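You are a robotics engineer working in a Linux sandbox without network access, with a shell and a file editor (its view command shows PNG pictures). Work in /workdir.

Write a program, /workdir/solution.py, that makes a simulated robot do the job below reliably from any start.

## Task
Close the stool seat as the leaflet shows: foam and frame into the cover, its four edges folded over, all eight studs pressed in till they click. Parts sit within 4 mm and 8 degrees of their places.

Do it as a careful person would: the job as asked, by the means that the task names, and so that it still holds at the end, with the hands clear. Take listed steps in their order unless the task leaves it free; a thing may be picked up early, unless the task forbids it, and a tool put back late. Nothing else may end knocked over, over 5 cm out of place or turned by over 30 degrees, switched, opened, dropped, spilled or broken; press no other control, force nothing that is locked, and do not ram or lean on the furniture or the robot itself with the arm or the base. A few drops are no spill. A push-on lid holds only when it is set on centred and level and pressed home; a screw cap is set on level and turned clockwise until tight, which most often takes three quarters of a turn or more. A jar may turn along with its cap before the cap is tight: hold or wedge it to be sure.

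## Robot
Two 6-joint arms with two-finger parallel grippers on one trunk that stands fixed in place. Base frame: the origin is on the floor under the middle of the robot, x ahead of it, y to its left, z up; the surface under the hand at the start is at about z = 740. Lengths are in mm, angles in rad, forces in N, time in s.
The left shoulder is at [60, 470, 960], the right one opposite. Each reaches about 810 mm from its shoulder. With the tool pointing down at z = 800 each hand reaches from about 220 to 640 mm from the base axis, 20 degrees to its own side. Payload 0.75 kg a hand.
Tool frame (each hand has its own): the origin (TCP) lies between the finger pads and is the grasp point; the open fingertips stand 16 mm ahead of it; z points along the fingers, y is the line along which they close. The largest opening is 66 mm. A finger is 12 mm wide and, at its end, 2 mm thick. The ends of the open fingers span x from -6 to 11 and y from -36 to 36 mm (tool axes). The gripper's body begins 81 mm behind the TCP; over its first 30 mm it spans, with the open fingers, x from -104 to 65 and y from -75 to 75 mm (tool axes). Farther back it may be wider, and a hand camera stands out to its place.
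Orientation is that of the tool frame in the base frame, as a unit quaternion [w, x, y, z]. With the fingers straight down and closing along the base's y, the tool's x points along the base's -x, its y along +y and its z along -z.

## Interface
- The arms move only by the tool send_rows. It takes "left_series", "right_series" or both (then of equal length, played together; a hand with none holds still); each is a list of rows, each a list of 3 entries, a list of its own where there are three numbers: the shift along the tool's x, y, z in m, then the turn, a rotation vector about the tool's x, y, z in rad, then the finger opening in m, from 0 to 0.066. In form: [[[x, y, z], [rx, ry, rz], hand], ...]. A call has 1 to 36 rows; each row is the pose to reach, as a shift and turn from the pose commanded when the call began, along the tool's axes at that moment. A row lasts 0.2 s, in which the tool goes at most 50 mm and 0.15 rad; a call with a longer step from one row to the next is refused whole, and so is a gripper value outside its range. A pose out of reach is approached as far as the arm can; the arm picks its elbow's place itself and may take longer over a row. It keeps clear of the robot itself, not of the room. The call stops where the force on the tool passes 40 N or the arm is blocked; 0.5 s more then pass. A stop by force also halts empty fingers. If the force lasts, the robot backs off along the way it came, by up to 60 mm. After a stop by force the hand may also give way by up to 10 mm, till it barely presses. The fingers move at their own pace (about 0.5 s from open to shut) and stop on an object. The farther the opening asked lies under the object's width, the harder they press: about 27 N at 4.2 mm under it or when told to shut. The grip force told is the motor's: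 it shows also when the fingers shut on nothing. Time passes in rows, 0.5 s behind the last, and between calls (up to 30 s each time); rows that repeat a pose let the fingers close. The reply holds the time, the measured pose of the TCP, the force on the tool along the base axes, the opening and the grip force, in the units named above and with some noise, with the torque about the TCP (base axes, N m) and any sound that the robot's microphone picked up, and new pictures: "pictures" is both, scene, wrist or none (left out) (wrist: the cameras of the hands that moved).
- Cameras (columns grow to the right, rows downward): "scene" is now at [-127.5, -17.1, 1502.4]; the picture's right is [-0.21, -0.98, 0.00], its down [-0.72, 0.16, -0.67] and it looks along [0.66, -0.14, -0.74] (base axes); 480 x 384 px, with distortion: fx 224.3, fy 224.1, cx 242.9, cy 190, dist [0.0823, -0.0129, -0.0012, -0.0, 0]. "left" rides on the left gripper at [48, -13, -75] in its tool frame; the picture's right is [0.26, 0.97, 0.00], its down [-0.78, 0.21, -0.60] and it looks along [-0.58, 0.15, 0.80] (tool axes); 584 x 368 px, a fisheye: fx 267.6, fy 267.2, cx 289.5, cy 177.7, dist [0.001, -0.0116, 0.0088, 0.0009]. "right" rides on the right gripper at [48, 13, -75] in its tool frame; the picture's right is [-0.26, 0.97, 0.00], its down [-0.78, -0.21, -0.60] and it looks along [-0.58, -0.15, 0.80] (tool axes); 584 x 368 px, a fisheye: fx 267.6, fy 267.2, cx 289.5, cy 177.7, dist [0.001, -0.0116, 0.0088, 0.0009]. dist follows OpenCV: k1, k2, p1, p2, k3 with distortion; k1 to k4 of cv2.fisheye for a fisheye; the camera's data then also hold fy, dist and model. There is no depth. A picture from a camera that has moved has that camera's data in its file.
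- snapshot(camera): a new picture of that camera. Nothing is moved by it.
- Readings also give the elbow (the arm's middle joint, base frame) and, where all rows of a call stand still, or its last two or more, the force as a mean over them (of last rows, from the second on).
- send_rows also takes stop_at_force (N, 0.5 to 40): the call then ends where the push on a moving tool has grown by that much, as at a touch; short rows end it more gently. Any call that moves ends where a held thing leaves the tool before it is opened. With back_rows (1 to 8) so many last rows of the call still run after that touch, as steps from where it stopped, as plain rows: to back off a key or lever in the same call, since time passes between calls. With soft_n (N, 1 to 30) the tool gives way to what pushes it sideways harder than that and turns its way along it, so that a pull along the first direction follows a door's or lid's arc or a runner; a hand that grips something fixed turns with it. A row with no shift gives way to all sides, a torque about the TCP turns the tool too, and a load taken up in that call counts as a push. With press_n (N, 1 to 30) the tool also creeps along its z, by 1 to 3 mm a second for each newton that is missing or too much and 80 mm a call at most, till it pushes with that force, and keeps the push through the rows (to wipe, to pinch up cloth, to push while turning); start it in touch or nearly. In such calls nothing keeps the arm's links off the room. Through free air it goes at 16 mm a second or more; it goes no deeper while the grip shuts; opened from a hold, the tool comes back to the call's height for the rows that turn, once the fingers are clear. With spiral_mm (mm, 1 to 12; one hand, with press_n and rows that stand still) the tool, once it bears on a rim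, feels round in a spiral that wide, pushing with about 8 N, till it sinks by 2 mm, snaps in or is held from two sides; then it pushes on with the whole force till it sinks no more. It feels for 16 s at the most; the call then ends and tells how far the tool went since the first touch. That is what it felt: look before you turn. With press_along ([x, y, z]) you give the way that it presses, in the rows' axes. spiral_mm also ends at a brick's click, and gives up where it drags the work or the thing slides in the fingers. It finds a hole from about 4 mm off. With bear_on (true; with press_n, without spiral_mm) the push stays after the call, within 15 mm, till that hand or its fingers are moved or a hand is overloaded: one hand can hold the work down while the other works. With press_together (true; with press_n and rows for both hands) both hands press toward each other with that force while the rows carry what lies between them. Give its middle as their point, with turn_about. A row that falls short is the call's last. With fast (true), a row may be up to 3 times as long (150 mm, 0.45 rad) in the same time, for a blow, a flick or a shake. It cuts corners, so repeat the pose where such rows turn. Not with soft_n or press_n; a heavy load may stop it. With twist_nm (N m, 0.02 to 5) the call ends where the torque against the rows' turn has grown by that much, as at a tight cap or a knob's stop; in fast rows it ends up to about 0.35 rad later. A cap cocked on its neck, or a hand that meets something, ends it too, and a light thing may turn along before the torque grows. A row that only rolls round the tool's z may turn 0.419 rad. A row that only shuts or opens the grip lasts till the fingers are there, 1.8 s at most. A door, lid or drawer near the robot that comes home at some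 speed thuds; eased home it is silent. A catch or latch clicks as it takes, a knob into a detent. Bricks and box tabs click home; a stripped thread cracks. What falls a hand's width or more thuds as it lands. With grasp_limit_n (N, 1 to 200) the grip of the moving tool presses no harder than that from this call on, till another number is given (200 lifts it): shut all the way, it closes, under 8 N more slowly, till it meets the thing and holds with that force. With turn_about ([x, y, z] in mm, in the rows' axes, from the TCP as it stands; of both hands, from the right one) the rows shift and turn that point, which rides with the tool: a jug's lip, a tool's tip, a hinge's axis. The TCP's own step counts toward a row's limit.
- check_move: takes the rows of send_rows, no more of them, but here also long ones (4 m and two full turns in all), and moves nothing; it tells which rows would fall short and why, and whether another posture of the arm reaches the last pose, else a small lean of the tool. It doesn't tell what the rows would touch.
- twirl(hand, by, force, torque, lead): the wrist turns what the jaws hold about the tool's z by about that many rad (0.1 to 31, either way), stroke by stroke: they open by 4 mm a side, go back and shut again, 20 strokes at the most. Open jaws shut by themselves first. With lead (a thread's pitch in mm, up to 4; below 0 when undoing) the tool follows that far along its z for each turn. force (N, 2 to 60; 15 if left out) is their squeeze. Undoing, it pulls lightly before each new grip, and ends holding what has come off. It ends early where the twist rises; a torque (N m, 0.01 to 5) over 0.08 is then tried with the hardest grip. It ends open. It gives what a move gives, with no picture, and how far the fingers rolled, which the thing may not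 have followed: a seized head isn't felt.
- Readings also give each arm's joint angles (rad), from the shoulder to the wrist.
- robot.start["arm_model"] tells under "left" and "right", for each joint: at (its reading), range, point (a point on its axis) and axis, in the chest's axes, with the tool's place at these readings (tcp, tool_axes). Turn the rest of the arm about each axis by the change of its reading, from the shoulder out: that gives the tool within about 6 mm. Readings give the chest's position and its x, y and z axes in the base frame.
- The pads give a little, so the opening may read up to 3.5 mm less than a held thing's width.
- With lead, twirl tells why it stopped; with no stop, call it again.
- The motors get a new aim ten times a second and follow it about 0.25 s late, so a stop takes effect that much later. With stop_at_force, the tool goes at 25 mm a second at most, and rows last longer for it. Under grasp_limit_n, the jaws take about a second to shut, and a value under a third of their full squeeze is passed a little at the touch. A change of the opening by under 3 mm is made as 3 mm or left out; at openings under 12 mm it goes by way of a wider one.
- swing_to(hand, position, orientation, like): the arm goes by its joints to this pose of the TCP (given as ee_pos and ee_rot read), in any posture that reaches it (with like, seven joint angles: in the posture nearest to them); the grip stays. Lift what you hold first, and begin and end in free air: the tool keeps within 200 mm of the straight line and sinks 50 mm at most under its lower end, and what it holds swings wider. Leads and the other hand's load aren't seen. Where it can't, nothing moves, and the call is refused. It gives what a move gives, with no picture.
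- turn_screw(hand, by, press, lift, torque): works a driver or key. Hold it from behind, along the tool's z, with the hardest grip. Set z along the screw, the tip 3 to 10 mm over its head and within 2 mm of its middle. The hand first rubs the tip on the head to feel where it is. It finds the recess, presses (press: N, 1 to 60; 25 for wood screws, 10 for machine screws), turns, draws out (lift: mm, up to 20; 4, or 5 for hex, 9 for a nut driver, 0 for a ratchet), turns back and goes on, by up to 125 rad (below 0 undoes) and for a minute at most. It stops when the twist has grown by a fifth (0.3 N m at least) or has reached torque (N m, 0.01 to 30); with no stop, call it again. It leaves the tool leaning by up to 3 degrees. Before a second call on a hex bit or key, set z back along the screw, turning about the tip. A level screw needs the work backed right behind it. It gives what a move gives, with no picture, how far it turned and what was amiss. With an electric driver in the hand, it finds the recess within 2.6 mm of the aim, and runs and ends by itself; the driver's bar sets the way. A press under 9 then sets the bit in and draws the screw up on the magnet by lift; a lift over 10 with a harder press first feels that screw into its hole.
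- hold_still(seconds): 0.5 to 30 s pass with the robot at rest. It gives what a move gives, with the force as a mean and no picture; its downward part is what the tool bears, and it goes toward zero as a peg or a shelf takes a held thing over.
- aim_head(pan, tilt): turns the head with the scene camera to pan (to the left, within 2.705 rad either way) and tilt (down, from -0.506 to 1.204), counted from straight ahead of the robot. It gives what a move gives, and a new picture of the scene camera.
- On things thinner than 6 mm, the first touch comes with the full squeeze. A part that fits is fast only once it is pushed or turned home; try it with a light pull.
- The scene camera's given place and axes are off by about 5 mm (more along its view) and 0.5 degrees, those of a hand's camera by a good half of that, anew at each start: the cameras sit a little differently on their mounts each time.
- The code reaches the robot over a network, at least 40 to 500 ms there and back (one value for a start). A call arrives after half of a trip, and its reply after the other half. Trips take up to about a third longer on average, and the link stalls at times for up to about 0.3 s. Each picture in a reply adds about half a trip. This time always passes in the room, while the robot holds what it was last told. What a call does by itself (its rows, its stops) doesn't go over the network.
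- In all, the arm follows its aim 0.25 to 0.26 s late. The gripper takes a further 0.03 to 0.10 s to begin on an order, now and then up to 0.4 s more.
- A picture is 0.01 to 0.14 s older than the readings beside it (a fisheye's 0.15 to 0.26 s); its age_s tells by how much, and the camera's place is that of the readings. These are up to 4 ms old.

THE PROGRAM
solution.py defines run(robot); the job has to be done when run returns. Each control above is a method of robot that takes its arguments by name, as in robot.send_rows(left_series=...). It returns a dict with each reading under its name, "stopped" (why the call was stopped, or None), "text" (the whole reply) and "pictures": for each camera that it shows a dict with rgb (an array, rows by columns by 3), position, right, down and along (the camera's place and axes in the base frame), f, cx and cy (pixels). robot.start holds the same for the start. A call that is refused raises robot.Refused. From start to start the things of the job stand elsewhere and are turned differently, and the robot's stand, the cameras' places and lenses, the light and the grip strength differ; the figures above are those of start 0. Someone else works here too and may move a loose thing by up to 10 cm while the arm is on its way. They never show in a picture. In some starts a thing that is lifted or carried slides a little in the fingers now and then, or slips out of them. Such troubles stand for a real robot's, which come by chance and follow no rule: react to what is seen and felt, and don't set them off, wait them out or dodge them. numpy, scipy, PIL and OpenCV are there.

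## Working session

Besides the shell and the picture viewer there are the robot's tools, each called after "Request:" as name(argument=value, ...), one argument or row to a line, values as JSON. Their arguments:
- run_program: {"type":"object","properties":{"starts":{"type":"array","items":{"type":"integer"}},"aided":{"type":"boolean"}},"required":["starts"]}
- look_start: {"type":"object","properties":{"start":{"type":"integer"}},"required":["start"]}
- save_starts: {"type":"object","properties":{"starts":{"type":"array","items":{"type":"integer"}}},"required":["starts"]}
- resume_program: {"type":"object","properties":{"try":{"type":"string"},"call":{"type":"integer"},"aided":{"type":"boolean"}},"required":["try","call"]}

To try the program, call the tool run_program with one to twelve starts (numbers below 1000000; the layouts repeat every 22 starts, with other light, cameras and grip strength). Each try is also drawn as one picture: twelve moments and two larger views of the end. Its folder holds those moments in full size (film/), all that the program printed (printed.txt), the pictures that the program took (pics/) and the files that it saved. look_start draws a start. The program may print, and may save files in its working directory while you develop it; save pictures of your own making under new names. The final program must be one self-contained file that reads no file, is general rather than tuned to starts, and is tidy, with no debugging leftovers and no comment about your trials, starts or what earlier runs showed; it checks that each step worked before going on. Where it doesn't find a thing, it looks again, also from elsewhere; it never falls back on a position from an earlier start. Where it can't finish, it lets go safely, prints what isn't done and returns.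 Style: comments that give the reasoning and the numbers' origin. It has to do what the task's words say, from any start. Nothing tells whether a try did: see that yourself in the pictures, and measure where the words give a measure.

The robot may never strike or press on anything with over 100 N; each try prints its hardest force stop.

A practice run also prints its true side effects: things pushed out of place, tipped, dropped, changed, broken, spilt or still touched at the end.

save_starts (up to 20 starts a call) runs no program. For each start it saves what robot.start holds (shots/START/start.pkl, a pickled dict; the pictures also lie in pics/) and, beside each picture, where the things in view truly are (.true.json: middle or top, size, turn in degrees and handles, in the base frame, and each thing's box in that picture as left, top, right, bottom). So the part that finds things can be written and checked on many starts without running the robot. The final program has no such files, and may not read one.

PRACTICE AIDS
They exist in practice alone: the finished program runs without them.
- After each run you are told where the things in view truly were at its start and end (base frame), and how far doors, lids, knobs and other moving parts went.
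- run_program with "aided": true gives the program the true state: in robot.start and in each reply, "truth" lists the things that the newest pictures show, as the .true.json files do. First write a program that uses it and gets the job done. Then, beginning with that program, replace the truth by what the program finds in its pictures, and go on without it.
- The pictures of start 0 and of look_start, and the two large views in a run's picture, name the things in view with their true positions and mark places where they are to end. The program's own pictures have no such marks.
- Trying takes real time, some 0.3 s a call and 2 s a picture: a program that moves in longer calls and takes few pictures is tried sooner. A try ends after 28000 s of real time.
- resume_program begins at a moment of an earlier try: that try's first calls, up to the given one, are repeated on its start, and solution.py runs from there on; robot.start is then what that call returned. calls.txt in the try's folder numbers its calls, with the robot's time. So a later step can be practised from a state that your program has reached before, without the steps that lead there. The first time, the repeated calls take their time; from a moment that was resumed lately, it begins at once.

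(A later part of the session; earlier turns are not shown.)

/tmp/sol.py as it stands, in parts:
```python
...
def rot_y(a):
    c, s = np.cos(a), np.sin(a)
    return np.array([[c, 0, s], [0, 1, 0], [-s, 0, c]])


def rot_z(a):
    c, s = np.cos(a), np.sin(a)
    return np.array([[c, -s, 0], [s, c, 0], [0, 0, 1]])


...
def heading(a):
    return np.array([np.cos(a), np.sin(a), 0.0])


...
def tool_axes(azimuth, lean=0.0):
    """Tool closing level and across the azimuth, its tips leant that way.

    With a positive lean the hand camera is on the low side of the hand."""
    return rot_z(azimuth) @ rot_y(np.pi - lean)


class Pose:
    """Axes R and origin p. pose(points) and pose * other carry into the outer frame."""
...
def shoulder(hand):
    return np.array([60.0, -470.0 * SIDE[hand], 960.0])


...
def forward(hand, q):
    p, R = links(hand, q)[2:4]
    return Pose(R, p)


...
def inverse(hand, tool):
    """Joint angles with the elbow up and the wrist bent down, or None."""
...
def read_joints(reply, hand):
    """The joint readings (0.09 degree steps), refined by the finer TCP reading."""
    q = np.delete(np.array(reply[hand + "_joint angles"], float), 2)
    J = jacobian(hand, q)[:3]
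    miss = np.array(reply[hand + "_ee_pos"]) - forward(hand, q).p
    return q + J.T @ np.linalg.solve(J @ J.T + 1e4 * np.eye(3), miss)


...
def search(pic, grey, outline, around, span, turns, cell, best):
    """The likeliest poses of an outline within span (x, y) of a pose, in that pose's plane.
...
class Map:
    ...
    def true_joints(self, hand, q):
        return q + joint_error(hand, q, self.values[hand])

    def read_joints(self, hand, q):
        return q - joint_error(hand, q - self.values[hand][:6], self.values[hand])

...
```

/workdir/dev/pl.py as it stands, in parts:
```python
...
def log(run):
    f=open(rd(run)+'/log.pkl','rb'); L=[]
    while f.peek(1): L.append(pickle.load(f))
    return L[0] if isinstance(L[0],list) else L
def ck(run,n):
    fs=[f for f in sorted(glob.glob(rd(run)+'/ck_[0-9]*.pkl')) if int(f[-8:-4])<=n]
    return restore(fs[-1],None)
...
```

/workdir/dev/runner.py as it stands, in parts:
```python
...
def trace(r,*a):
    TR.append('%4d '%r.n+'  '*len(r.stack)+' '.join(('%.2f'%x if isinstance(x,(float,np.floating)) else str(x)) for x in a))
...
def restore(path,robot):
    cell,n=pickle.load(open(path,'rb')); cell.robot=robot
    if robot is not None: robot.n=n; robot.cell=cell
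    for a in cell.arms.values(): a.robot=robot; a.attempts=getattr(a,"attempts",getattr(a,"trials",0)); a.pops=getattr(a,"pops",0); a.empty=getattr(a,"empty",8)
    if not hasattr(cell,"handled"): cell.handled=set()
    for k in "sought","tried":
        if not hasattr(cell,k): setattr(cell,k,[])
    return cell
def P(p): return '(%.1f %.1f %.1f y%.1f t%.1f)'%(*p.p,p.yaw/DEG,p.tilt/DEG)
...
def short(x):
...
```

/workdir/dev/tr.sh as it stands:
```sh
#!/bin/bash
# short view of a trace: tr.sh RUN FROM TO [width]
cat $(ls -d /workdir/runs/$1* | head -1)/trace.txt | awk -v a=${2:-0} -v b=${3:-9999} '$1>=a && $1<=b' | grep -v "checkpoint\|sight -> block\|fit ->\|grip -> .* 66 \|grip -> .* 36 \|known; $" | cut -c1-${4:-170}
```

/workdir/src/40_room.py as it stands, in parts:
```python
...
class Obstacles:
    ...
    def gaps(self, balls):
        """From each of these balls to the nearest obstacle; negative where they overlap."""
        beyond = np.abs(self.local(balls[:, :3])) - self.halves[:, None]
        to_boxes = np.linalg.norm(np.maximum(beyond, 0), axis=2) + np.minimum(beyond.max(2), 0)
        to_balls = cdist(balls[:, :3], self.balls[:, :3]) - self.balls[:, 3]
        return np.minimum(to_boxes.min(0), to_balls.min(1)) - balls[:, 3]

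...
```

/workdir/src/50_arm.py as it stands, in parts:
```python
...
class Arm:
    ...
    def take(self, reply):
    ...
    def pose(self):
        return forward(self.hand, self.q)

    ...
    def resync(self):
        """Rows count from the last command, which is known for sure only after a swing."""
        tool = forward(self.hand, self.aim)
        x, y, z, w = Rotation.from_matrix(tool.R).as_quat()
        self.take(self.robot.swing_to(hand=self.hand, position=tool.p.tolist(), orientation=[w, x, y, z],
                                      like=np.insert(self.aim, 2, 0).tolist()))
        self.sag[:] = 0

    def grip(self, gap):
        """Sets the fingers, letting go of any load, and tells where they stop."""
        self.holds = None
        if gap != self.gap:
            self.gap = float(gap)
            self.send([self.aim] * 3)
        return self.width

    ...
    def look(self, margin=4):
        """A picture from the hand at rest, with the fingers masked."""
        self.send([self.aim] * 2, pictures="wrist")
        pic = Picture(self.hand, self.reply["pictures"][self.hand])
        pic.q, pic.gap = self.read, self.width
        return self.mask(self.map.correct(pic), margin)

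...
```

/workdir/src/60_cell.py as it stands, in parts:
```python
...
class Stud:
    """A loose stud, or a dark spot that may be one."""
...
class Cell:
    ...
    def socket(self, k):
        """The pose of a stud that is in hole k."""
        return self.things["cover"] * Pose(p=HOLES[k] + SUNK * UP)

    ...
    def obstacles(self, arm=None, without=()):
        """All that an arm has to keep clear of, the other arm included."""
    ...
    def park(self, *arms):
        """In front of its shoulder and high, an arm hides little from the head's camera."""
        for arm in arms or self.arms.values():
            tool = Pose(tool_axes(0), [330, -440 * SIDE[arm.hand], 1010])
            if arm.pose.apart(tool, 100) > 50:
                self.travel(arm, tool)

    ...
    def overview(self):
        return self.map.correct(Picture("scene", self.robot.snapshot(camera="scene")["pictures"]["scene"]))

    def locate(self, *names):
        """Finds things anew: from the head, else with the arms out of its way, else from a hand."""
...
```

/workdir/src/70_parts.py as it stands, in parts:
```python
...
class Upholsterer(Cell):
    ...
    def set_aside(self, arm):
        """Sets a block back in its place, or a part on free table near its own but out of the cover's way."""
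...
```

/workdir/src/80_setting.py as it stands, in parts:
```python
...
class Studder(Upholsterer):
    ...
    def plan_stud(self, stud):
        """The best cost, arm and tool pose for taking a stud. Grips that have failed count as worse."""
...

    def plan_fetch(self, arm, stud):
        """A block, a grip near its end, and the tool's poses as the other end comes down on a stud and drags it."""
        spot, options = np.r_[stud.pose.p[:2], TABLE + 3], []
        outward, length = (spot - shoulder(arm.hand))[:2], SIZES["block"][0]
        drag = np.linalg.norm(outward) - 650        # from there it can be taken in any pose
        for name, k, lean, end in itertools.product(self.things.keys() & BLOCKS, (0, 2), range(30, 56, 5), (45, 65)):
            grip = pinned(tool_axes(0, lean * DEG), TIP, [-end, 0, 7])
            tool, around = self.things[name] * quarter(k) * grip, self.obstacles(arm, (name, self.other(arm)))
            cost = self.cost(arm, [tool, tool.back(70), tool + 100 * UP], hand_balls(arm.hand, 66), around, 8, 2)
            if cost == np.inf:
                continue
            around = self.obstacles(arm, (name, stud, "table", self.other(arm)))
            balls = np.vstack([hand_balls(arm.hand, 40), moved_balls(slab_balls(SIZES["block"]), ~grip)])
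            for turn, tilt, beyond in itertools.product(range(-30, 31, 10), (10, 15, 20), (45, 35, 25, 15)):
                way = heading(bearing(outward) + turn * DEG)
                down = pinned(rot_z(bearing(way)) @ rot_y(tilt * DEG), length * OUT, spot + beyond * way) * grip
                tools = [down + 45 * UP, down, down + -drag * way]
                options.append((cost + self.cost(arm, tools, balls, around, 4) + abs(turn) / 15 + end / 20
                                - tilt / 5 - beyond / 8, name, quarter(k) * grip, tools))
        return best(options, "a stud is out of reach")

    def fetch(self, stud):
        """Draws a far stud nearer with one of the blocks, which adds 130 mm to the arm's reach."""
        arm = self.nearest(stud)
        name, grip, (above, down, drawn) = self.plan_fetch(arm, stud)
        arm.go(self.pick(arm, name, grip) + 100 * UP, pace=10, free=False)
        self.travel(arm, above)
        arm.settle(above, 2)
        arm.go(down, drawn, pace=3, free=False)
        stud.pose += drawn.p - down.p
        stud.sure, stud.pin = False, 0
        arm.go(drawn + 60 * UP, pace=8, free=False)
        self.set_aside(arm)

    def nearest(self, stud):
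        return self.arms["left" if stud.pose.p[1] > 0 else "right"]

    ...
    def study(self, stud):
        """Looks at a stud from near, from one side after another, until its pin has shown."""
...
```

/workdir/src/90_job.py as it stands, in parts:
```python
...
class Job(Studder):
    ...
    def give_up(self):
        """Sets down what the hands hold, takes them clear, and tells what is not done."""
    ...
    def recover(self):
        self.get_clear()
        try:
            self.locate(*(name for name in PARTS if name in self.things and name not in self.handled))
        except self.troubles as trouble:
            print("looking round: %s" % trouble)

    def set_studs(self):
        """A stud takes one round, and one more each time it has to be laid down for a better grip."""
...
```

```bash
cd /workdir; n=$(grep "stopped stopped" runs/075_start215/trace.txt | head -1 | awk '{print $1}'); dev/tr.sh 075_start215 $((n-32)) $((n+3)) 200; n=$(grep "stopped stopped" runs/068_start83/trace.txt | head -1 | awk '{print $1}'); dev/tr.sh 068_start83 $((n-32)) $((n+1)) 200
```

```text
 609   grip -> left 0 0.0 at [324.07 441.4  995.  ] F[ 0.4 -0.6 -2.9]
 611   see_seated -> (466.3 65.7 821.2 y89.3 t2.1)T(467 75 814 t1)
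 615   push -> left at [467.81  64.28 832.61] F[ 3.5 -1.2 13.1]
 616     !! heard snap stopped None press_stud/push
 616   push -> left at [467.31  64.81 830.92] F[ 3.9 -1.  15.4]
 620 draw_cover [367.   0. 740.]
 620 press_stud 3
 621   clamp left (-44.4 -99.0 67.4 y-180.0 t150.0) 3
 624     see_seated -> (466.6 -72.4 815.2 y89.3 t1.0)T(470 -64 807 t0)
 627     grip -> left 0 53.1 at [463.19 -59.27 795.62] F[ 1.3 -0.3  5.7]
 638     !! heard None stopped stopped in row 2 (left hand): the force on the tool passed its limit at 40 N (the readings are from after the stop); the commanded pose is now the measured one press_stu
 638   TROUBLE in clamp the left arm was stopped: stopped in row 2 (left hand): the force on the tool passed its limit at 40 N (the readings are from after the stop); the commanded pose is now the mea
 638 recover
 670   push -> left at [468.84  63.06 833.27] F[-1.1  1.1 13.7]
 671     !! heard snap stopped None press_stud/push
 671   push -> left at [467.92  63.09 831.58] F[ 1.9 -2.8 16.1]
 675 draw_cover [367.   0. 740.]
 675 press_stud 3
 676   clamp left (-44.4 -99.0 67.4 y-180.0 t150.0) 3
 679     see_seated -> (464.4 -72.9 814.5 y88.7 t0.2)T(468 -65 807 t0)
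 682     grip -> left 0 54.2 at [462.12 -56.56 791.69] F[-7.6  8.   4.1]
 694     !! heard None stopped stopped in row 2 (left hand): the force on the tool passed its limit at 40 N (the readings are from after the stop); the commanded pose is now the measured one press_stu
 694   TROUBLE in clamp the left arm was stopped: stopped in row 2 (left hand): the force on the tool passed its limit at 40 N (the readings are from after the stop); the commanded pose is now the mea
 694 recover
```

```bash
cd /workdir/dev && cat > /tmp/t6.py <<'EOF'
import sys; sys.path.insert(0,'/workdir/dev')
from pl import *
for run,a,b in (('075_start215',625,638),('068_start83',680,694),('075_start215',643,662)):
    L=log(run); c=ck(run,a); print(run)
    for e in L:
        if a<=e['n']<=b and 'left_ee_pos' in e['reply'] and 'left_series' in (e.get('args') or {}):
            r=e['reply']; q=read_joints(r,'left'); t=forward('left',c.map.true_joints('left',q))
            print(e['n'],e['tag'][-12:],np.round(t.p,1),np.round(q/DEG,1),'aim-read',np.round((e['aims']['left']-q)/DEG,1),r['left_force'],r['left_finger_gap'])
EOF
python3 /tmp/t6.py
```

```text
075_start215
625 s_stud/clamp [463.4 -45.9 830.2] [ 46.1  59.1  43.1  21.2  59.8 128.7] aim-read [ 0.5 -1.8 -2.3 -0.7  2.3  2. ] [1.1, -1.8, 4.1] 65.9
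626 s_stud/clamp [463.2 -48.3 808.3] [ 46.4  61.   43.5  21.3  57.3 127.9] aim-read [-0.4 -2.2 -0.9 -0.1  2.4  0.8] [0.7, -1.9, 2.8] 65.9
627 d/clamp/grip [463.3 -48.6 808. ] [ 46.3  61.   43.7  21.7  56.9 127.4] aim-read [ 0.  -0.4 -0.4 -0.   0.3  0. ] [1.3, -0.3, 5.7] 53.1
628 s_stud/clamp [463.  -48.7 807.9] [ 46.3  61.   43.7  21.7  57.  127.4] aim-read [ 0.  -0.4 -0.4 -0.   0.2  0. ] [6.7, -7.9, -8.4] 53.1
629 s_stud/clamp [462.9 -48.4 807.9] [ 46.4  60.9  43.7  21.5  57.  127.6] aim-read [-0.  -3.1 -0.4  0.2  0.2 -0.2] [1.7, -2.1, -8.7] 53.1
630 s_stud/clamp [462.9 -48.  808. ] [ 46.4  60.9  43.7  21.3  57.1 127.8] aim-read [-0.  -3.3 -0.4  0.4  0.  -0.4] [2.7, -2.8, -10.3] 53.1
631 s_stud/clamp [462.5 -47.4 808.5] [ 46.4  60.8  43.8  21.3  57.3 127.8] aim-read [-0.  -3.4 -0.5  0.4 -0.2 -0.4] [8.6, -9.0, -9.3] 52.9
632 s_stud/clamp [462.5 -47.5 808.8] [ 46.4  60.8  43.8  21.3  57.3 127.8] aim-read [-0.  -3.6 -0.5  0.4 -0.2 -0.4] [5.9, -6.6, -10.1] 52.9
633 s_stud/clamp [462.4 -47.4 809. ] [ 46.4  60.7  43.8  21.2  57.3 127.7] aim-read [-0.  -3.8 -0.5  0.5 -0.2 -0.3] [12.6, -13.3, -11.9] 52.9
634 s_stud/clamp [462.2 -47.7 808.9] [ 46.4  60.7  44.   21.4  57.2 127.6] aim-read [-0.  -4.  -0.7  0.3 -0.  -0.2] [15.7, -17.1, -9.9] 52.9
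635 s_stud/clamp [462.2 -47.6 808.9] [ 46.4  60.6  44.1  21.4  57.1 127.6] aim-read [-0.  -4.1 -0.8  0.3  0.1 -0.2] [21.3, -22.1, -11.4] 52.9
636 s_stud/clamp [462.1 -47.7 809.1] [ 46.4  60.6  44.1  21.4  57.1 127.6] aim-read [-0.  -4.3 -0.8  0.3  0.1 -0.2] [16.2, -17.2, -11.9] 52.9
637 s_stud/clamp [462.  -47.7 809.4] [ 46.4  60.6  44.1  21.4  57.1 127.6] aim-read [-0.  -4.5 -0.8  0.3  0.  -0.2] [10.7, -11.1, -14.3] 52.9
638 s_stud/clamp [462.6 -47.2 809.7] [ 46.3  60.5  44.3  21.7  57.  127.3] aim-read [ 0.1 -4.6 -1.   0.   0.1  0.1] [0.3, -0.4, 0.1] 53.5
068_start83
680 s_stud/clamp [461.3 -46.9 828.1] [ 46.2  59.2  43.3  21.3  59.5 128.3] aim-read [ 0.3 -1.5 -2.9 -0.5  2.7  1.7] [4.3, -5.2, 3.8] 66.0
681 s_stud/clamp [462.1 -46.1 806.6] [ 46.1  60.9  44.1  22.   57.3 126.8] aim-read [-0.2 -2.1 -1.  -0.3  2.   1. ] [-1.3, 1.4, 3.8] 66.0
682 d/clamp/grip [462.4 -46.  804.1] [ 46.   61.2  44.   22.1  57.2 126.5] aim-read [-0.1 -0.7 -0.2  0.2 -0.1 -0.3] [-7.6, 8.0, 4.1] 54.2
683 s_stud/clamp [462.2 -46.  803.9] [ 46.   61.2  44.3  22.4  56.9 126.3] aim-read [-0.1 -0.6 -0.5 -0.1  0.1 -0. ] [18.3, -19.8, -6.0] 54.2
684 s_stud/clamp [462.3 -45.9 803.9] [ 46.   61.1  44.4  22.4  56.9 126.2] aim-read [-0.1 -3.3 -0.6 -0.1  0.1  0. ] [16.7, -18.2, -6.8] 54.2
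685 s_stud/clamp [462.2 -45.9 804.1] [ 46.   61.1  44.4  22.3  56.9 126.3] aim-read [-0.1 -3.5 -0.6  0.   0.1 -0. ] [4.2, -4.7, -8.8] 54.2
686 s_stud/clamp [462.3 -45.6 804.3] [ 46.   61.   44.4  22.1  56.9 126.3] aim-read [-0.1 -3.6 -0.6  0.2  0.1 -0. ] [18.1, -19.0, -9.0] 53.9
687 s_stud/clamp [462.2 -45.6 804.5] [ 46.   61.   44.4  22.1  57.  126.3] aim-read [-0.1 -3.8 -0.6  0.2  0.  -0. ] [-2.0, 0.0, -11.4] 54.2
688 s_stud/clamp [462.  -45.  805.1] [ 46.   60.9  44.4  22.   57.2 126.3] aim-read [-0.1 -4.  -0.5  0.3 -0.2 -0. ] [-2.6, 2.3, -11.5] 54.2
689 s_stud/clamp [462.1 -44.8 805.8] [ 46.   60.8  44.4  21.9  57.3 126.2] aim-read [-0.1 -4.1 -0.6  0.4 -0.3  0. ] [16.5, -17.4, -11.4] 53.9
690 s_stud/clamp [462.1 -44.7 806. ] [ 46.   60.8  44.4  21.9  57.3 126.1] aim-read [-0.1 -4.3 -0.6  0.4 -0.3  0.2] [14.3, -15.0, -12.0] 53.9
691 s_stud/clamp [462.3 -44.7 805.7] [ 46.   60.7  44.6  21.9  57.  126. ] aim-read [-0.1 -4.5 -0.8  0.5 -0.   0.3] [23.9, -23.5, -11.6] 53.9
692 s_stud/clamp [462.3 -44.7 805.8] [ 46.   60.7  44.7  21.9  56.9 126. ] aim-read [-0.1 -4.6 -0.9  0.4  0.1  0.3] [18.3, -19.7, -13.9] 53.9
693 s_stud/clamp [462.3 -44.7 806.3] [ 46.   60.7  44.7  21.9  57.  125.9] aim-read [-0.1 -4.8 -0.9  0.4  0.   0.4] [10.2, -10.7, -15.3] 53.9
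694 s_stud/clamp [462.4 -44.9 806.2] [ 46.   60.6  44.9  22.2  56.7 125.7] aim-read [-0.1 -5.  -1.1  0.2  0.3  0.6] [-1.6, 1.9, -0.5] 54.2
075_start215
645 s_stud/clamp [465.  -46.9 848.7] [ 46.1  58.4  40.7  20.1  62.5 130.4] aim-read [ -39.6  -75.4   75.7  -23.7   18.1 -121.5] [-14.2, 14.9, 0.3] 65.5
646 p/see_seated [465.3 -47.7 849.1] [ 46.2  58.5  40.6  20.1  62.3 130.5] aim-read [ 0.1 -0.7 -0.3  0.3 -0.2  0.1] [-5.7, 6.7, 2.5] 65.5
647 s_stud/clamp [462.2 -46.1 829. ] [ 46.2  58.7  44.1  21.2  59.  128.4] aim-read [ 0.  -1.  -3.8 -0.8  3.1  2.2] [2.4, -2.2, 4.0] 65.5
648 s_stud/clamp [462.5 -44.3 804.8] [ 46.2  60.2  45.7  21.6  56.  127.4] aim-read [ 0.  -2.2 -1.1 -0.2  2.3  1. ] [3.9, -4.4, 3.7] 65.5
649 d/clamp/grip [462.8 -44.3 804.4] [ 46.1  60.1  46.2  22.3  55.5 126.6] aim-read [-0.  -0.4 -0.5 -0.2  0.3  0.7] [6.8, -6.4, 4.9] 54.0
650 s_stud/clamp [462.2 -43.4 804. ] [ 46.1  59.9  46.6  22.1  55.4 126.7] aim-read [-0.1 -0.2 -0.9 -0.1  0.3  0.6] [15.9, -19.1, -7.2] 54.0
651 s_stud/clamp [462.2 -42.5 804.5] [ 46.1  59.9  46.4  21.8  55.8 126.9] aim-read [-0.1 -3.  -0.8  0.3 -0.1  0.4] [10.6, -12.4, -6.0] 54.0
652 s_stud/clamp [462.3 -42.5 804.6] [ 46.1  59.8  46.5  21.7  55.7 126.8] aim-read [-0.1 -3.1 -0.8  0.3  0.1  0.5] [2.7, -4.3, -10.1] 54.0
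653 s_stud/clamp [462.4 -42.4 804.8] [ 46.1  59.8  46.5  21.6  55.7 126.8] aim-read [-0.1 -3.3 -0.9  0.4  0.1  0.5] [11.2, -12.6, -10.1] 54.0
654 s_stud/clamp [462.6 -42.3 805.4] [ 46.1  59.8  46.3  21.6  56.  126.8] aim-read [-0.  -3.6 -0.6  0.5 -0.2  0.5] [-4.8, 4.1, -11.1] 54.0
655 s_stud/clamp [462.7 -41.8 805.9] [ 46.   59.7  46.4  21.5  56.  126.7] aim-read [-0.  -3.7 -0.8  0.6 -0.2  0.6] [12.2, -13.9, -10.7] 54.0
656 s_stud/clamp [463.1 -41.7 805. ] [ 46.   59.7  46.7  21.6  55.6 126.6] aim-read [-0.  -3.9 -1.   0.4  0.2  0.7] [6.6, -6.9, -12.2] 54.0
657 s_stud/clamp [463.1 -41.7 806.4] [ 46.   59.7  46.4  21.5  56.  126.6] aim-read [ 0.  -4.1 -0.7  0.6 -0.2  0.7] [0.5, -1.4, -13.2] 54.0
658 s_stud/clamp [463.3 -41.7 807. ] [ 46.   59.7  46.3  21.4  56.1 126.7] aim-read [ 0.  -4.3 -0.6  0.6 -0.3  0.6] [-1.7, 1.4, -12.2] 54.0
```

```bash
cd /workdir && tail -2 runs/074_start215/calls.txt; ls runs/075_start215 | grep ck_ | tr '\n' ' '; cat > dev/exp.py <<'EOF'
def experiment(robot):
    c=restore(sorted(glob.glob('/workdir/runs/075_start215/ck_05*.pkl'))[0],robot); robot.n=650
    for a in c.arms.values():
        a.take(robot.start); a.aim=a.read.copy(); a.holds=None; a.gap=66.0 if a.width>60 else a.width; a.resync(); a.grip(66)
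    c.studs=[]; c.sought=[]; c.tried=[]
    c.filled=set(); c.locate('cover')
    c.filled=set(range(8))-{min(range(8),key=lambda k:np.linalg.norm(c.socket(k).p[:2]-[474,76]))}
    print(c.filled,[t['centre'] for t in robot.studs])
    go=Arm.go
    def spy(a,*t,**k):
        go(a,*t,**k)
        if a.holds in BLOCKS:
            pic=a.look(); trace(robot,'held',P(c.pose(a.holds)),a.force,a.width,[(t['centre'],t['tilt']) for t in a.reply['truth'] if t['name']=='stud block' or t['name']=='seat stud' and t['centre'][2]<790]); c.overview()
    Arm.go=spy
    try:
        c.set_studs()
    except Trouble as e:
        print('GIVING UP',e); c.give_up()
EOF
```

```text
597 1290.0 s swing_to
598 1290.9 s swing_to
ck_0000.pkl ck_0058.pkl ck_0116.pkl ck_0143.pkl ck_0157.pkl ck_0184.pkl ck_0198.pkl ck_0212.pkl ck_0249.pkl ck_0282.pkl ck_0315.pkl ck_0346.pkl ck_0379.pkl ck_0415.pkl ck_0441.pkl ck_0474.pkl ck_0499.pkl ck_0535.pkl ck_0564.pkl ck_0591.pkl ck_0620.pkl ck_0644.pkl ck_0675.pkl ck_0685.pkl ck_0693.pkl ck_0702.pkl 
```

Request:
resume_program(
  try="074_start215",
  call=598,
  aided=true,
)

```text
start 215: the program ran to its end; ended at 1542 s after 114 calls; force stops 0; side effects: none; picture: runs/076_start215/film.png
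truly, at the start (base frame, mm): sewn seat cover middle [393.0, -86.0, 764.0], turned -93.0 degrees; cored foam cushion middle [376.0, 311.0, 760.0], turned -1.0 degrees; webbed stool frame middle [399.0, -381.0, 750.0], turned -4.0 degrees; seat stud middle [532.0, 281.0, 754.0], turned 28.0 degrees; seat stud middle [594.0, -541.0, 754.0], turned 13.0 degrees; seat stud middle [749.0, -305.0, 754.0], turned 87.0 degrees; seat stud middle [681.0, -281.0, 754.0], turned 63.0 degrees; seat stud middle [579.0, -253.0, 754.0], turned -41.0 degrees; notched rail middle [468.0, 735.0, 764.0], turned -90.0 degrees; long cleat middle [403.0, 822.0, 746.0], turned -90.0 degrees; right cover edge middle [384.0, -247.0, 790.0], turned to 132.0 degrees (shut 0.0, open 140.0); front cover edge middle [248.0, -79.0, 790.0], turned to 132.0 degrees (shut 0.0, open 140.0); back cover edge middle [538.0, -94.0, 790.0], turned to 132.0 degrees (shut 0.0, open 140.0); stud block middle [596.0, -410.0, 752.0], turned -90.0 degrees
truly, at the end (base frame, mm): sewn seat cover middle [374.0, 6.0, 764.0], turned -90.0 degrees; cored foam cushion middle [376.0, 6.0, 764.0], turned -91.0 degrees; webbed stool frame middle [373.0, 6.0, 794.0], turned 90.0 degrees; seat stud middle [432.0, 122.0, 807.0], turned -117.0 degrees; seat stud middle [431.0, -112.0, 807.0], turned 24.0 degrees; seat stud middle [316.0, 123.0, 807.0], turned 125.0 degrees; seat stud middle [476.0, 75.0, 807.0], turned -6.0 degrees; seat stud middle [271.0, -64.0, 807.0], turned 86.0 degrees; seat stud middle [272.0, 76.0, 807.0], turned 169.0 degrees; seat stud middle [475.0, -65.0, 807.0], turned 78.0 degrees; seat stud middle [315.0, -111.0, 807.0], turned -6.0 degrees; back cover edge middle [487.0, 5.0, 803.0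], turned to -0.0 degrees (shut 0.0, open 140.0); left cover edge middle [375.0, 134.0, 803.0], turned to -0.0 degrees (shut 0.0, open 140.0); front cover edge middle [261.0, 7.0, 803.0], turned to -0.0 degrees (shut 0.0, open 140.0); right cover edge middle [373.0, -122.0, 803.0], turned to -0.0 degrees (shut 0.0, open 140.0); stud block middle [595.0, 239.0, 752.0], turned -96.0 degrees
truly, parts that move: right cover edge turns from 0 (shut) to 140 (open) degrees: 132 at the start, -0 to 132.7 on the way, -0 at the end; front cover edge turns from 0 (shut) to 140 (open) degrees: 132 at the start, -0 to 132.3 on the way, -0 at the end; back cover edge turns from 0 (shut) to 140 (open) degrees: 132 at the start, -0 to 132.5 on the way, -0 at the end; left cover edge turns from 0 (shut) to 140 (open) degrees: 132 at the start, -0 to 132.6 on the way, -0 at the end
{0, 1, 3, 4, 5, 6, 7} [[315.0, 123.0, 807.0], [271.0, -64.0, 807.0], [271.0, 76.0, 807.0], [474.0, -65.0, 807.0], [314.0, -111.0, 807.0]]
setting a stud: no grip took a stud where it lay
calls 764 pics 33 real 267 s cpu 18
```

```bash
cd /workdir; dev/tr.sh 076_start215 0 760 230 | head -70
```

```text
 654 locate -> cover(374.0 -1.6 740.2 y89.2 t0.0)T(374 7 764 y-90 t0)
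 654 set_stud
 654   take_stud
 654     sweep 1 14
 655       locate -> cover(373.7 -1.3 740.2 y89.2 t0.0)T(374 7 764 y-90 t0)
 668       note_studs -> 1 known; (812 202 749 t61 p0)
 668     study stud(812.3 201.7 749.0 y-19.1 t61.0) sure=True pin=0
 670         note_studs -> 1 known; (809 202 752 t60 p12)
 670       see_stud -> stud(809.2 201.6 752.1 y-13.7 t59.8) sure=True pin=12
 670     make_room stud(809.2 201.6 752.1 y-13.7 t59.8) sure=True pin=12
 670     fetch stud(809.2 201.6 752.1 y-13.7 t59.8) sure=True pin=12
 682       grip -> left 0 39.8 at [603.93 294.49 748.71] F[-15.8   1.2   6.1]
 684       held (597.0 232.4 840.4 y83.2 t0.6) [ 5.6 -0.6 -7.1] 39.80 [([797.0, 217.0, 748.0], 63), ([596.0, 242.0, 850.0], 1), ([596.0, -410.0, 752.0], 0)]
 691       held (634.6 265.7 776.5 y160.5 t19.7) [11.6 -4.5 -4.9] 39.80 [([636.0, 275.0, 787.0], 19), ([596.0, -410.0, 752.0], 0)]
 694       held (632.1 265.2 834.2 y160.4 t20.4) [ 4.3 -1.1 -5.8] 39.80 [([660.0, 263.0, 748.0], 63), ([635.0, 274.0, 844.0], 20), ([596.0, -410.0, 752.0], 0)]
 695       set_aside left
 698         held (597.2 231.8 753.0 y83.5 t0.4) [-16.8   0.7   4.6] 39.80 [([660.0, 263.0, 748.0], 63), ([595.0, 241.0, 763.0], 1), ([596.0, -410.0, 752.0], 0)]
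 701         held (597.2 229.9 742.5 y83.3 t0.4) [-13.5   0.6   5.3] 39.80 [([660.0, 263.0, 748.0], 63), ([595.0, 239.0, 752.0], 0), ([596.0, -410.0, 752.0], 0)]
 704   TROUBLE in take_stud no grip took a stud where it lay
 704 recover
 709   locate -> cover(373.7 -1.2 740.2 y89.2 t0.0)T(374 7 764 y-90 t0)
 709 set_stud
 709   take_stud
 709     study stud(671.9 250.8 752.1 y-13.7 t59.8) sure=False pin=0
 711         note_studs -> 1 known; (671 249 750 t61 p17)
 711       see_stud -> stud(671.1 249.1 750.2 y-16.1 t60.9) sure=True pin=17T(660 263 748 t63)
 714       note_studs -> 1 known; (670 251 751 t60 p17)
 714     see_stud -> stud(670.4 250.8 751.1 y-16.1 t60.3) sure=True pin=17T(660 263 748 t63)
 716       note_studs -> 1 known; (670 251 752 t59 p17)
 716     see_stud -> stud(670.2 251.0 752.1 y-16.0 t59.2) sure=True pin=17T(660 263 748 t63)
 720     grip -> left 0 18.5 at [671.75 250.35 749.94] F[-17.1   6.6   2.6]
 722   see_held -> held[ 3.49  0.47 12.85] lean 85.9 True world(657.4 252.2 842.4 y-12.4 t60.8) tip[639.46 256.01 832.19]T(648 264 838 t63)
 722   lay_down left
 728   study stud(440.4 340.4 752.7 y-29.1 t85.5) sure=False pin=0
 731       note_studs -> 1 known; (439 344 747 t89 p12)
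 731     see_stud -> stud(438.6 344.5 747.3 y-27.1 t88.9) sure=True pin=12T(430 351 750 t90)
 731 set_stud
 731   take_stud
 734       note_studs -> 1 known; (438 341 747 t91 p16)
 734     see_stud -> stud(438.3 340.8 746.9 y146.4 t91.3) sure=True pin=16T(430 351 750 t90)
 736       note_studs -> 1 known; (439 340 750 t90 p16)
 736     see_stud -> stud(439.5 340.2 750.1 y-17.2 t89.7) sure=True pin=16T(430 351 750 t90)
 741     grip -> left 0 18.5 at [437.33 341.79 747.65] F[-5.9  2.   2.7]
 743   see_held -> held[ 2.12  0.04 12.68] lean 54.8 True world(453.8 330.1 837.4 y-85.0 t89.7) tip[435.72 340.75 837.33]T(445 341 837 t89)
 743   plan_setting -> [2, 0.10433001726711277]
 745     see_held -> held[ 2.14  0.25 12.34] lean 55.0 True world(485.1 68.7 863.8 y6.3 t22.8) tip[477.05  67.36 844.4 ]T(483 76 856 t22)
 745   see_eyelet -> [474.04  69.28 808.57]
 749     see_held -> held[ 2.19  0.25 12.26] lean 54.7 True world(474.6 70.5 836.8 y6.1 t0.8) tip[474.62  70.78 815.81]T(475 78 829 t1)
 749   see_eyelet -> [474.83  69.15 808.56]
```

```bash
cd /workdir/dev && cat > t_fetch.py <<'EOF'
from pl import *
import time
def lying(x,y,yaw,tilt=90,h=10): return Stud(Pose(rot_z(yaw*DEG)@rot_y(tilt*DEG),[x,y,TABLE+h]),True,16)
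rng=np.random.default_rng(1)
tot=[0,0,0]
for run in sys.argv[1:]:
    c=ck(run,500); c0=ck(run,100); 
    print(run,{k:P(v) for k,v in c.things.items() if k!='cover'}, c.wall)
    for a in c.arms.values():
        a.holds=None; a.read=inverse(a.hand,Pose(tool_axes(0), [330, -440 * SIDE[a.hand], 1010]))
    starts=[s.pose.p for s in c0.studs if s.sure]; ob=c.obstacles(without=('studs','table')); bad=[]; n=0
    for _ in range(400):
        p=starts[rng.integers(len(starts))]+rng.uniform(50,100)*heading(rng.uniform(0,7))
        s=lying(*p[:2],rng.uniform(0,360),*RESTS[rng.integers(3)]); c.studs=[s]; l=(~c.things['leaflet'])(p)
        if p[0]>c.things['block left'].p[0]+240 or ob.gaps(np.r_[p[:2],TABLE+3,25][None])[0]<0 or l[0]>0 and abs(l[1])<211: continue
        tot[0]+=1
        if min(np.linalg.norm((p-shoulder(h))[:2]) for h in SIDE)<735 or n>=12: continue
        if c.plan_stud(s)[0]<np.inf: continue
        n+=1; tot[1]+=1
        try: c.plan_fetch(c.nearest(s),s)
        except Trouble: tot[2]+=1; bad.append('(%.0f %.0f r%.0f l%.0f,%.0f)'%(*p[:2],min(np.linalg.norm((p-shoulder(h))[:2]) for h in SIDE),*l[:2]))
    print(n,bad)
print(tot)
EOF
(timeout 550 python3 t_fetch.py 068_start88 068_start89 068_start90 068_start91 068_start92 067_start72 067_start74 067_start75 067_start77 > /tmp/f1.txt &) ; timeout 550 python3 t_fetch.py 067_start78 068_start80 068_start81 068_start82 068_start83 068_start84 068_start85 067_start73 071_start43 > /tmp/f2.txt; sleep 20; cat /tmp/f1.txt /tmp/f2.txt | cut -c1-420
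```

```text
068_start88 {'leaflet': '(699.6 -103.2 739.9 y5.2 t0.0)', 'block left': '(592.6 205.1 737.2 y90.3 t0.6)', 'block right': '(598.7 -455.7 741.1 y90.2 t0.3)'} -714.0
12 []
068_start89 {'leaflet': '(702.1 -145.2 739.9 y2.2 t0.0)', 'block left': '(605.4 295.2 742.1 y89.3 t0.2)', 'block right': '(597.3 -367.4 741.9 y89.2 t0.2)'} -630.0
12 []
068_start90 {'leaflet': '(682.3 -29.1 739.9 y-1.1 t0.0)', 'block left': '(551.4 301.9 738.7 y90.1 t0.1)', 'block right': '(555.7 -357.4 741.9 y90.2 t0.2)'} -618.0
2 []
068_start91 {'leaflet': '(641.2 -22.9 739.9 y-4.6 t0.0)', 'block left': '(551.1 298.9 741.9 y90.0 t0.7)', 'block right': '(549.7 -361.6 740.8 y90.2 t0.1)'} -622.0
8 []
068_start92 {'leaflet': '(643.1 -113.8 739.9 y5.9 t0.0)', 'block left': '(545.7 298.5 741.4 y90.5 t0.7)', 'block right': '(543.6 -361.3 741.0 y89.9 t0.1)'} -622.0
12 []
067_start72 {'leaflet': '(643.3 -34.4 739.9 y-3.8 t0.0)', 'block left': '(536.4 251.4 740.0 y88.6 t0.1)', 'block right': '(535.7 -424.4 742.0 y103.5 t0.5)'} -670.0
1 []
067_start74 {'leaflet': '(696.1 -66.2 740.0 y-6.0 t0.0)', 'block left': '(591.0 299.7 739.2 y89.6 t0.1)', 'block right': '(571.8 -384.9 739.5 y82.6 t0.1)'} -614.0
12 []
067_start75 {'leaflet': '(684.3 -53.2 739.9 y-0.8 t0.0)', 'block left': '(603.5 251.3 742.1 y89.5 t0.0)', 'block right': '(594.9 -415.0 742.0 y89.4 t0.2)'} -674.0
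11 []
067_start77 {'leaflet': '(601.8 -66.9 740.0 y-1.7 t0.0)', 'block left': '(595.9 254.0 741.0 y90.3 t0.4)', 'block right': '(604.8 -403.9 740.7 y90.6 t0.3)'} -662.0
12 ['(832 -289 r793 l236,-215)']
[2590, 82, 1]
067_start78 {'leaflet': '(698.5 -46.6 739.9 y-1.1 t0.0)', 'block left': '(592.5 249.4 739.9 y90.0 t0.1)', 'block right': '(593.2 -410.7 739.5 y89.8 t0.2)'} -670.0
12 []
068_start80 {'leaflet': '(674.6 -2.2 739.9 y0.7 t0.0)', 'block left': '(544.2 300.5 740.6 y90.0 t0.1)', 'block right': '(546.1 -356.7 740.4 y90.2 t0.2)'} -618.0
0 []
068_start81 {'leaflet': '(658.1 -112.4 739.9 y4.9 t0.0)', 'block left': '(545.4 308.6 740.7 y91.0 t0.1)', 'block right': '(544.3 -363.1 740.5 y89.5 t0.0)'} -622.0
6 []
068_start82 {'leaflet': '(694.0 6.1 739.9 y-0.9 t0.0)', 'block left': '(590.1 252.9 740.4 y90.1 t0.0)', 'block right': '(590.3 -408.6 741.5 y89.9 t0.1)'} -666.0
12 []
068_start83 {'leaflet': '(679.2 -44.7 739.9 y-3.1 t0.0)', 'block left': '(596.6 229.9 739.9 y84.1 t0.2)', 'block right': '(588.3 -418.6 740.4 y89.3 t0.2)'} -678.0
12 ['(749 173 r750 l58,221)']
068_start84 {'leaflet': '(637.5 -105.1 739.9 y-5.4 t0.0)', 'block left': '(542.0 301.3 739.7 y89.9 t0.1)', 'block right': '(541.4 -359.3 741.0 y89.9 t0.2)'} -618.0
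6 []
068_start85 {'leaflet': '(685.8 -33.1 739.9 y1.6 t0.0)', 'block left': '(578.8 352.5 740.7 y95.0 t0.6)', 'block right': '(595.9 -354.9 740.3 y90.3 t0.1)'} -614.0
12 []
067_start73 {'leaflet': '(670.7 -33.1 739.9 y0.3 t0.0)', 'block left': '(539.9 302.0 741.0 y90.6 t0.2)', 'block right': '(556.1 -366.4 741.6 y93.5 t0.2)'} -618.0
0 []
071_start43 {'leaflet': '(668.1 -65.9 739.9 y-2.8 t0.0)', 'block left': '(547.0 293.4 741.4 y89.1 t0.1)', 'block right': '(542.7 -366.2 736.7 y89.9 t0.5)'} -626.0
2 ['(733 152 r744 l54,221)']
[2572, 62, 2]
```

```bash
cd /workdir && for r in 068_start82 067_start78; do grep -m1 -B1 " set_stud$" runs/$r/trace.txt; done; cat > dev/exp.py <<'EOF'
def experiment(robot):
    import re
    t=robot.start['time_s']
    for run in '068_start82','067_start78':
        n=int(re.search(r'(\d+) set_stud\n',open('/workdir/runs/%s/trace.txt'%run).read()).group(1))
        if abs([float(l.split()[1]) for l in open('/workdir/runs/%s/calls.txt'%run) if l.split()[0]==str(n)][0]-t)<1: break
    c=restore('/workdir/runs/%s/ck_%04d.pkl'%(run,n),robot)
    src=open('/workdir/src/80_setting.py').read(); a=src.index('    def plan_fetch'); b=src.index('    def fetch')
    ns={}; exec('class X:\n'+src[a:b].replace('np.linalg.norm(outward) - 650','60'),lib.__dict__,ns); Job.plan_fetch=ns['X'].plan_fetch
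    r=lambda p:min(np.linalg.norm((p-shoulder(h))[:2]) for h in SIDE)
    loose=lambda:[(t['centre'],t['tilt'],t['yaw']) for t in robot.studs if np.linalg.norm(np.array(t['centre'])-s.pose.p)<60]
    go=Arm.go
    def spy(a,*t,**k):
        go(a,*t,**k)
        if a.holds in BLOCKS and k.get('pace')==3:
            pic=a.look(); print('   dragged',a.hand,P(c.pose(a.holds)),a.force,a.width,[(t['centre'],t['tilt']) for t in a.reply['truth'] if t['name']=='stud block'][:2])
    Arm.go=spy
    for place in sorted([s.pose.p for s in c.studs if s.sure],key=lambda p:-r(p))[:3]:
        s=min(c.studs,key=lambda s:np.linalg.norm(s.pose.p-place))
        try:
            s=c.study(s); print('stud',short(s),round(r(s.pose.p)),loose())
            for _ in range(2):
                c.fetch(s); c.park(c.nearest(s))
                try: s=c.study(s)
                except Trouble as e:
                    print('  ',e,loose()); s=c.study(min(c.studs,key=lambda o:np.linalg.norm(o.pose.p-s.pose.p)))
                print('  ->',short(s),round(r(s.pose.p)),loose())
        except Trouble as e:
            print('trouble',e); c.recover()
            for a in filter(None,map(c.holder,BLOCKS)): c.set_aside(a)
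    c.park()
EOF
```

```text
 244 checkpoint 0244
 244 set_stud
 223 checkpoint 0223
 223 set_stud
```

Request:
resume_program(
  try="068_start82",
  call=244,
  aided=true,
)

```text
start 82: the program ran to its end; ended at 1028 s after 177 calls; force stops 0; side effects: wseat block0 was pushed out of place; picture: runs/077_start82/film.png
truly, at the start (base frame, mm): sewn seat cover middle [376.0, -111.0, 764.0], turned -96.0 degrees; cored foam cushion middle [393.0, 264.0, 760.0], turned -10.0 degrees; webbed stool frame middle [384.0, -453.0, 750.0], turned 3.0 degrees; seat stud middle [548.0, 32.0, 754.0], turned 126.0 degrees; seat stud middle [786.0, -364.0, 754.0], turned -153.0 degrees; seat stud middle [648.0, -202.0, 754.0], turned -116.0 degrees; seat stud middle [736.0, -413.0, 754.0], turned 89.0 degrees; right cover edge middle [360.0, -271.0, 790.0], turned to 132.1 degrees (shut 0.0, open 140.0); notched rail middle [468.0, 735.0, 764.0], turned -90.0 degrees; long cleat middle [403.0, 822.0, 746.0], turned -90.0 degrees; back cover edge middle [521.0, -126.0, 790.0], turned to 132.1 degrees (shut 0.0, open 140.0); front cover edge middle [232.0, -96.0, 790.0], turned to 132.1 degrees (shut 0.0, open 140.0); stud block middle [596.0, -410.0, 752.0], turned -90.0 degrees
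truly, at the end (base frame, mm): sewn seat cover middle [377.0, -6.0, 764.0], turned -91.0 degrees; cored foam cushion middle [378.0, -7.0, 764.0], turned 89.0 degrees; webbed stool frame middle [376.0, -5.0, 794.0], turned 89.0 degrees; seat stud middle [598.0, 214.0, 750.0], turned 68.0 degrees; seat stud middle [648.0, 286.0, 750.0], turned -117.0 degrees; seat stud middle [571.0, 32.0, 754.0], turned 71.0 degrees; seat stud middle [786.0, -364.0, 754.0], turned -153.0 degrees; seat stud middle [648.0, -202.0, 754.0], turned -116.0 degrees; seat stud middle [581.0, -557.0, 754.0], turned 165.0 degrees; seat stud middle [660.0, -422.0, 750.0], turned 102.0 degrees; right cover edge middle [375.0, -133.0, 803.0], turned to -0.0 degrees (shut 0.0, open 140.0); left cover edge middle [380.0, 122.0, 803.0], turned to -0.0 degrees (shut 0.0, open 140.0); stud block middle [610.0, -433.0, 752.0], turned -91.0 degrees; stud block middle [543.0, 241.0, 752.0], turned -91.0 degrees; notched rail middle [468.0, 735.0, 764.0], turned -90.0 degrees
truly, parts that move: right cover edge turns from 0 (shut) to 140 (open) degrees: 132.1 at the start, -0 to 132.8 on the way, -0 at the end; back cover edge turns from 0 (shut) to 140 (open) degrees: 132.1 at the start, -0 to 132.6 on the way, -0 at the end; front cover edge turns from 0 (shut) to 140 (open) degrees: 132.1 at the start, -0 to 132.4 on the way, -0 at the end; left cover edge turns from 0 (shut) to 140 (open) degrees: 132.1 at the start, -0 to 132.7 on the way, -0 at the end
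stud stud(714.1 260.7 760.2 y146.1 t1.5) sure=True pin=8 687 [([720.0, 262.0, 754.0], 0, -171.0)]
   dragged left (618.7 290.6 773.7 y162.1 t20.2) [14.1 -4.  -6.2] 39.5 [([632.0, 287.0, 789.0], 13), ([596.0, -410.0, 752.0], 0)]
   a stud is not where it was [([702.0, 270.0, 750.0], 90, -118.0)]
  -> stud(691.0 274.0 749.0 y149.3 t89.8) sure=True pin=8 661 [([702.0, 270.0, 750.0], 90, -118.0)]
   dragged left (595.8 299.5 775.6 y162.5 t20.1) [13.  -3.1 -3.6] 39.5 [([608.0, 297.0, 786.0], 19), ([596.0, -410.0, 752.0], 0)]
  -> stud(634.8 293.3 749.7 y160.5 t89.0) sure=True pin=19 601 [([648.0, 286.0, 750.0], 90, -117.0)]
stud stud(730.9 -416.2 761.7 y-163.7 t1.1) sure=True pin=9 673 [([736.0, -413.0, 754.0], 0, 89.0)]
   dragged right (630.6 -424.9 775.1 y4.2 t20.5) [14.2  1.5 -5.3] 39.5 [([642.0, -426.0, 791.0], 14), ([586.0, 246.0, 752.0], 0)]
   a stud is not where it was [([717.0, -417.0, 750.0], 90, 103.0)]
  -> stud(706.4 -420.9 749.1 y10.0 t90.9) sure=True pin=14 648 [([717.0, -417.0, 750.0], 90, 103.0)]
   dragged right (609.0 -430.3 778.0 y3.8 t20.0) [15.3  1.3 -4.5] 39.5 [([619.0, -431.0, 788.0], 21), ([586.0, 246.0, 752.0], 0)]
  -> stud(648.3 -420.1 750.5 y-165.1 t90.0) sure=True pin=10 590 [([660.0, -422.0, 750.0], 90, 102.0)]
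stud stud(657.8 188.6 761.0 y135.3 t1.2) sure=True pin=10 661 [([663.0, 185.0, 754.0], 0, 111.0)]
   dragged left (547.2 237.7 770.7 y154.6 t20.1) [12.  -6.4 -5.5] 39.5 [([561.0, 233.0, 788.0], 10), ([610.0, -433.0, 752.0], 0)]
   a stud is not where it was [([646.0, 191.0, 750.0], 90, 71.0)]
  -> stud(636.2 197.1 748.1 y160.8 t88.9) sure=True pin=14 638 [([646.0, 191.0, 750.0], 90, 71.0)]
   dragged left (543.9 236.9 773.4 y154.1 t20.1) [13.  -6.6 -5. ] 39.5 [([557.0, 233.0, 786.0], 17), ([610.0, -433.0, 752.0], 0)]
  -> stud(584.9 215.0 747.7 y156.9 t89.6) sure=True pin=14 584 [([598.0, 214.0, 750.0], 90, 68.0)]
calls 421 pics 33 real 409 s cpu 22
```

Request:
resume_program(
  try="067_start78",
  call=223,
  aided=true,
)

```text
start 78: the program ran to its end; ended at 833 s after 133 calls; force stops 0; side effects: none; picture: runs/078_start78/film.png
truly, at the start (base frame, mm): sewn seat cover middle [420.0, -39.0, 764.0], turned 101.0 degrees; cored foam cushion middle [379.0, 298.0, 760.0], turned 100.0 degrees; webbed stool frame middle [384.0, -383.0, 750.0], turned 6.0 degrees; seat stud middle [730.0, 227.0, 754.0], turned 10.0 degrees; seat stud middle [620.0, 187.0, 761.0], turned 136.0 degrees; seat stud middle [615.0, 387.0, 754.0], turned 119.0 degrees; seat stud middle [678.0, 277.0, 754.0], turned 172.0 degrees; seat stud middle [659.0, -471.0, 754.0], turned 36.0 degrees; seat stud middle [713.0, -421.0, 754.0], turned 82.0 degrees; seat stud middle [774.0, -322.0, 754.0], turned 87.0 degrees; seat stud middle [646.0, -411.0, 754.0], turned -98.0 degrees; notched rail middle [468.0, 735.0, 764.0], turned -90.0 degrees; left cover edge middle [451.0, -196.0, 790.0], turned to 132.1 degrees (shut 0.0, open 140.0); long cleat middle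 [403.0, 822.0, 746.0], turned -90.0 degrees; back cover edge middle [278.0, -66.0, 790.0], turned to 132.1 degrees (shut 0.0, open 140.0); front cover edge middle [563.0, -11.0, 790.0], turned to 132.1 degrees (shut 0.0, open 140.0)
truly, at the end (base frame, mm): sewn seat cover middle [375.0, -8.0, 764.0], turned 92.0 degrees; cored foam cushion middle [378.0, -10.0, 764.0], turned -88.0 degrees; webbed stool frame middle [374.0, -8.0, 794.0], turned -88.0 degrees; seat stud middle [646.0, 252.0, 750.0], turned 71.0 degrees; seat stud middle [659.0, 182.0, 754.0], turned 37.0 degrees; seat stud middle [615.0, 387.0, 754.0], turned 119.0 degrees; seat stud middle [678.0, 277.0, 754.0], turned 172.0 degrees; seat stud middle [659.0, -471.0, 754.0], turned 36.0 degrees; seat stud middle [713.0, -421.0, 754.0], turned 82.0 degrees; seat stud middle [704.0, -336.0, 750.0], turned 102.0 degrees; seat stud middle [646.0, -411.0, 754.0], turned -98.0 degrees; stud block middle [593.0, -408.0, 752.0], turned -91.0 degrees; left cover edge middle [381.0, -136.0, 803.0], turned to -0.0 degrees (shut 0.0, open 140.0); right cover edge middle [370.0, 120.0, 803.0], turned to -0.0 degrees (shut 0.0, open 140.0); stud block middle [578.0, 248.0, 752.0], turned -90.0 degrees; notched rail middle [468.0, 735.0, 764.0], turned -90.0 degrees
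truly, parts that move: left cover edge turns from 0 (shut) to 140 (open) degrees: 132.1 at the start, -0 to 132.7 on the way, -0 at the end; back cover edge turns from 0 (shut) to 140 (open) degrees: 132.1 at the start, -0 to 132.4 on the way, -0 at the end; front cover edge turns from 0 (shut) to 140 (open) degrees: 132.1 at the start, -0 to 132.5 on the way, -0 at the end; right cover edge turns from 0 (shut) to 140 (open) degrees: 132.1 at the start, -0 to 132.6 on the way, -0 at the end
stud stud(772.7 -319.9 759.2 y158.9 t3.2) sure=True pin=8 728 [([774.0, -322.0, 754.0], 0, 87.0)]
   dragged right (672.4 -343.3 764.0 y12.2 t15.4) [15.4  2.6 -6.1] 39.8 [([679.0, -342.0, 784.0], 6)]
   a stud is not where it was [([758.0, -326.0, 750.0], 90, 103.0)]
  -> stud(748.0 -324.5 749.2 y-138.7 t89.8) sure=True pin=10 703 [([758.0, -326.0, 750.0], 90, 103.0)]
   dragged right (650.8 -344.0 774.4 y12.1 t20.0) [13.9  3.1 -3.9] 39.8 [([658.0, -344.0, 787.0], 18)]
  -> stud(694.3 -334.0 747.8 y-172.9 t88.8) sure=True pin=11 649 [([704.0, -336.0, 750.0], 90, 102.0)]
stud stud(728.2 226.2 759.5 y159.4 t3.9) sure=True pin=9 711 [([730.0, 227.0, 754.0], 0, 10.0)]
   dragged left (628.1 242.0 769.6 y170.2 t20.5) [15.2 -6.2 -5.2] 39.4 [([638.0, 243.0, 786.0], 13)]
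   a stud is not where it was [([696.0, 233.0, 750.0], 90, 71.0), ([659.0, 182.0, 754.0], 180, 37.0), ([678.0, 277.0, 754.0], 0, 172.0)]
  -> stud(687.2 234.2 749.3 y-158.4 t89.9) sure=True pin=10 670 [([696.0, 233.0, 750.0], 90, 71.0), ([659.0, 182.0, 754.0], 180, 37.0), ([678.0, 277.0, 754.0], 0, 172.0)]
   dragged left (593.9 269.6 774.9 y159.3 t20.1) [13.9 -5.8 -5.1] 39.8 [([602.0, 269.0, 787.0], 18), ([593.0, -408.0, 752.0], 0)]
  -> stud(639.0 255.0 747.6 y165.3 t89.8) sure=True pin=10 618 [([646.0, 252.0, 750.0], 90, 71.0), ([678.0, 277.0, 754.0], 0, 172.0)]
stud stud(711.8 -424.1 758.7 y135.8 t1.4) sure=True pin=10 653 [([713.0, -421.0, 754.0], 0, 82.0)]
trouble a stud is out of reach
calls 356 pics 24 real 246 s cpu 15
```

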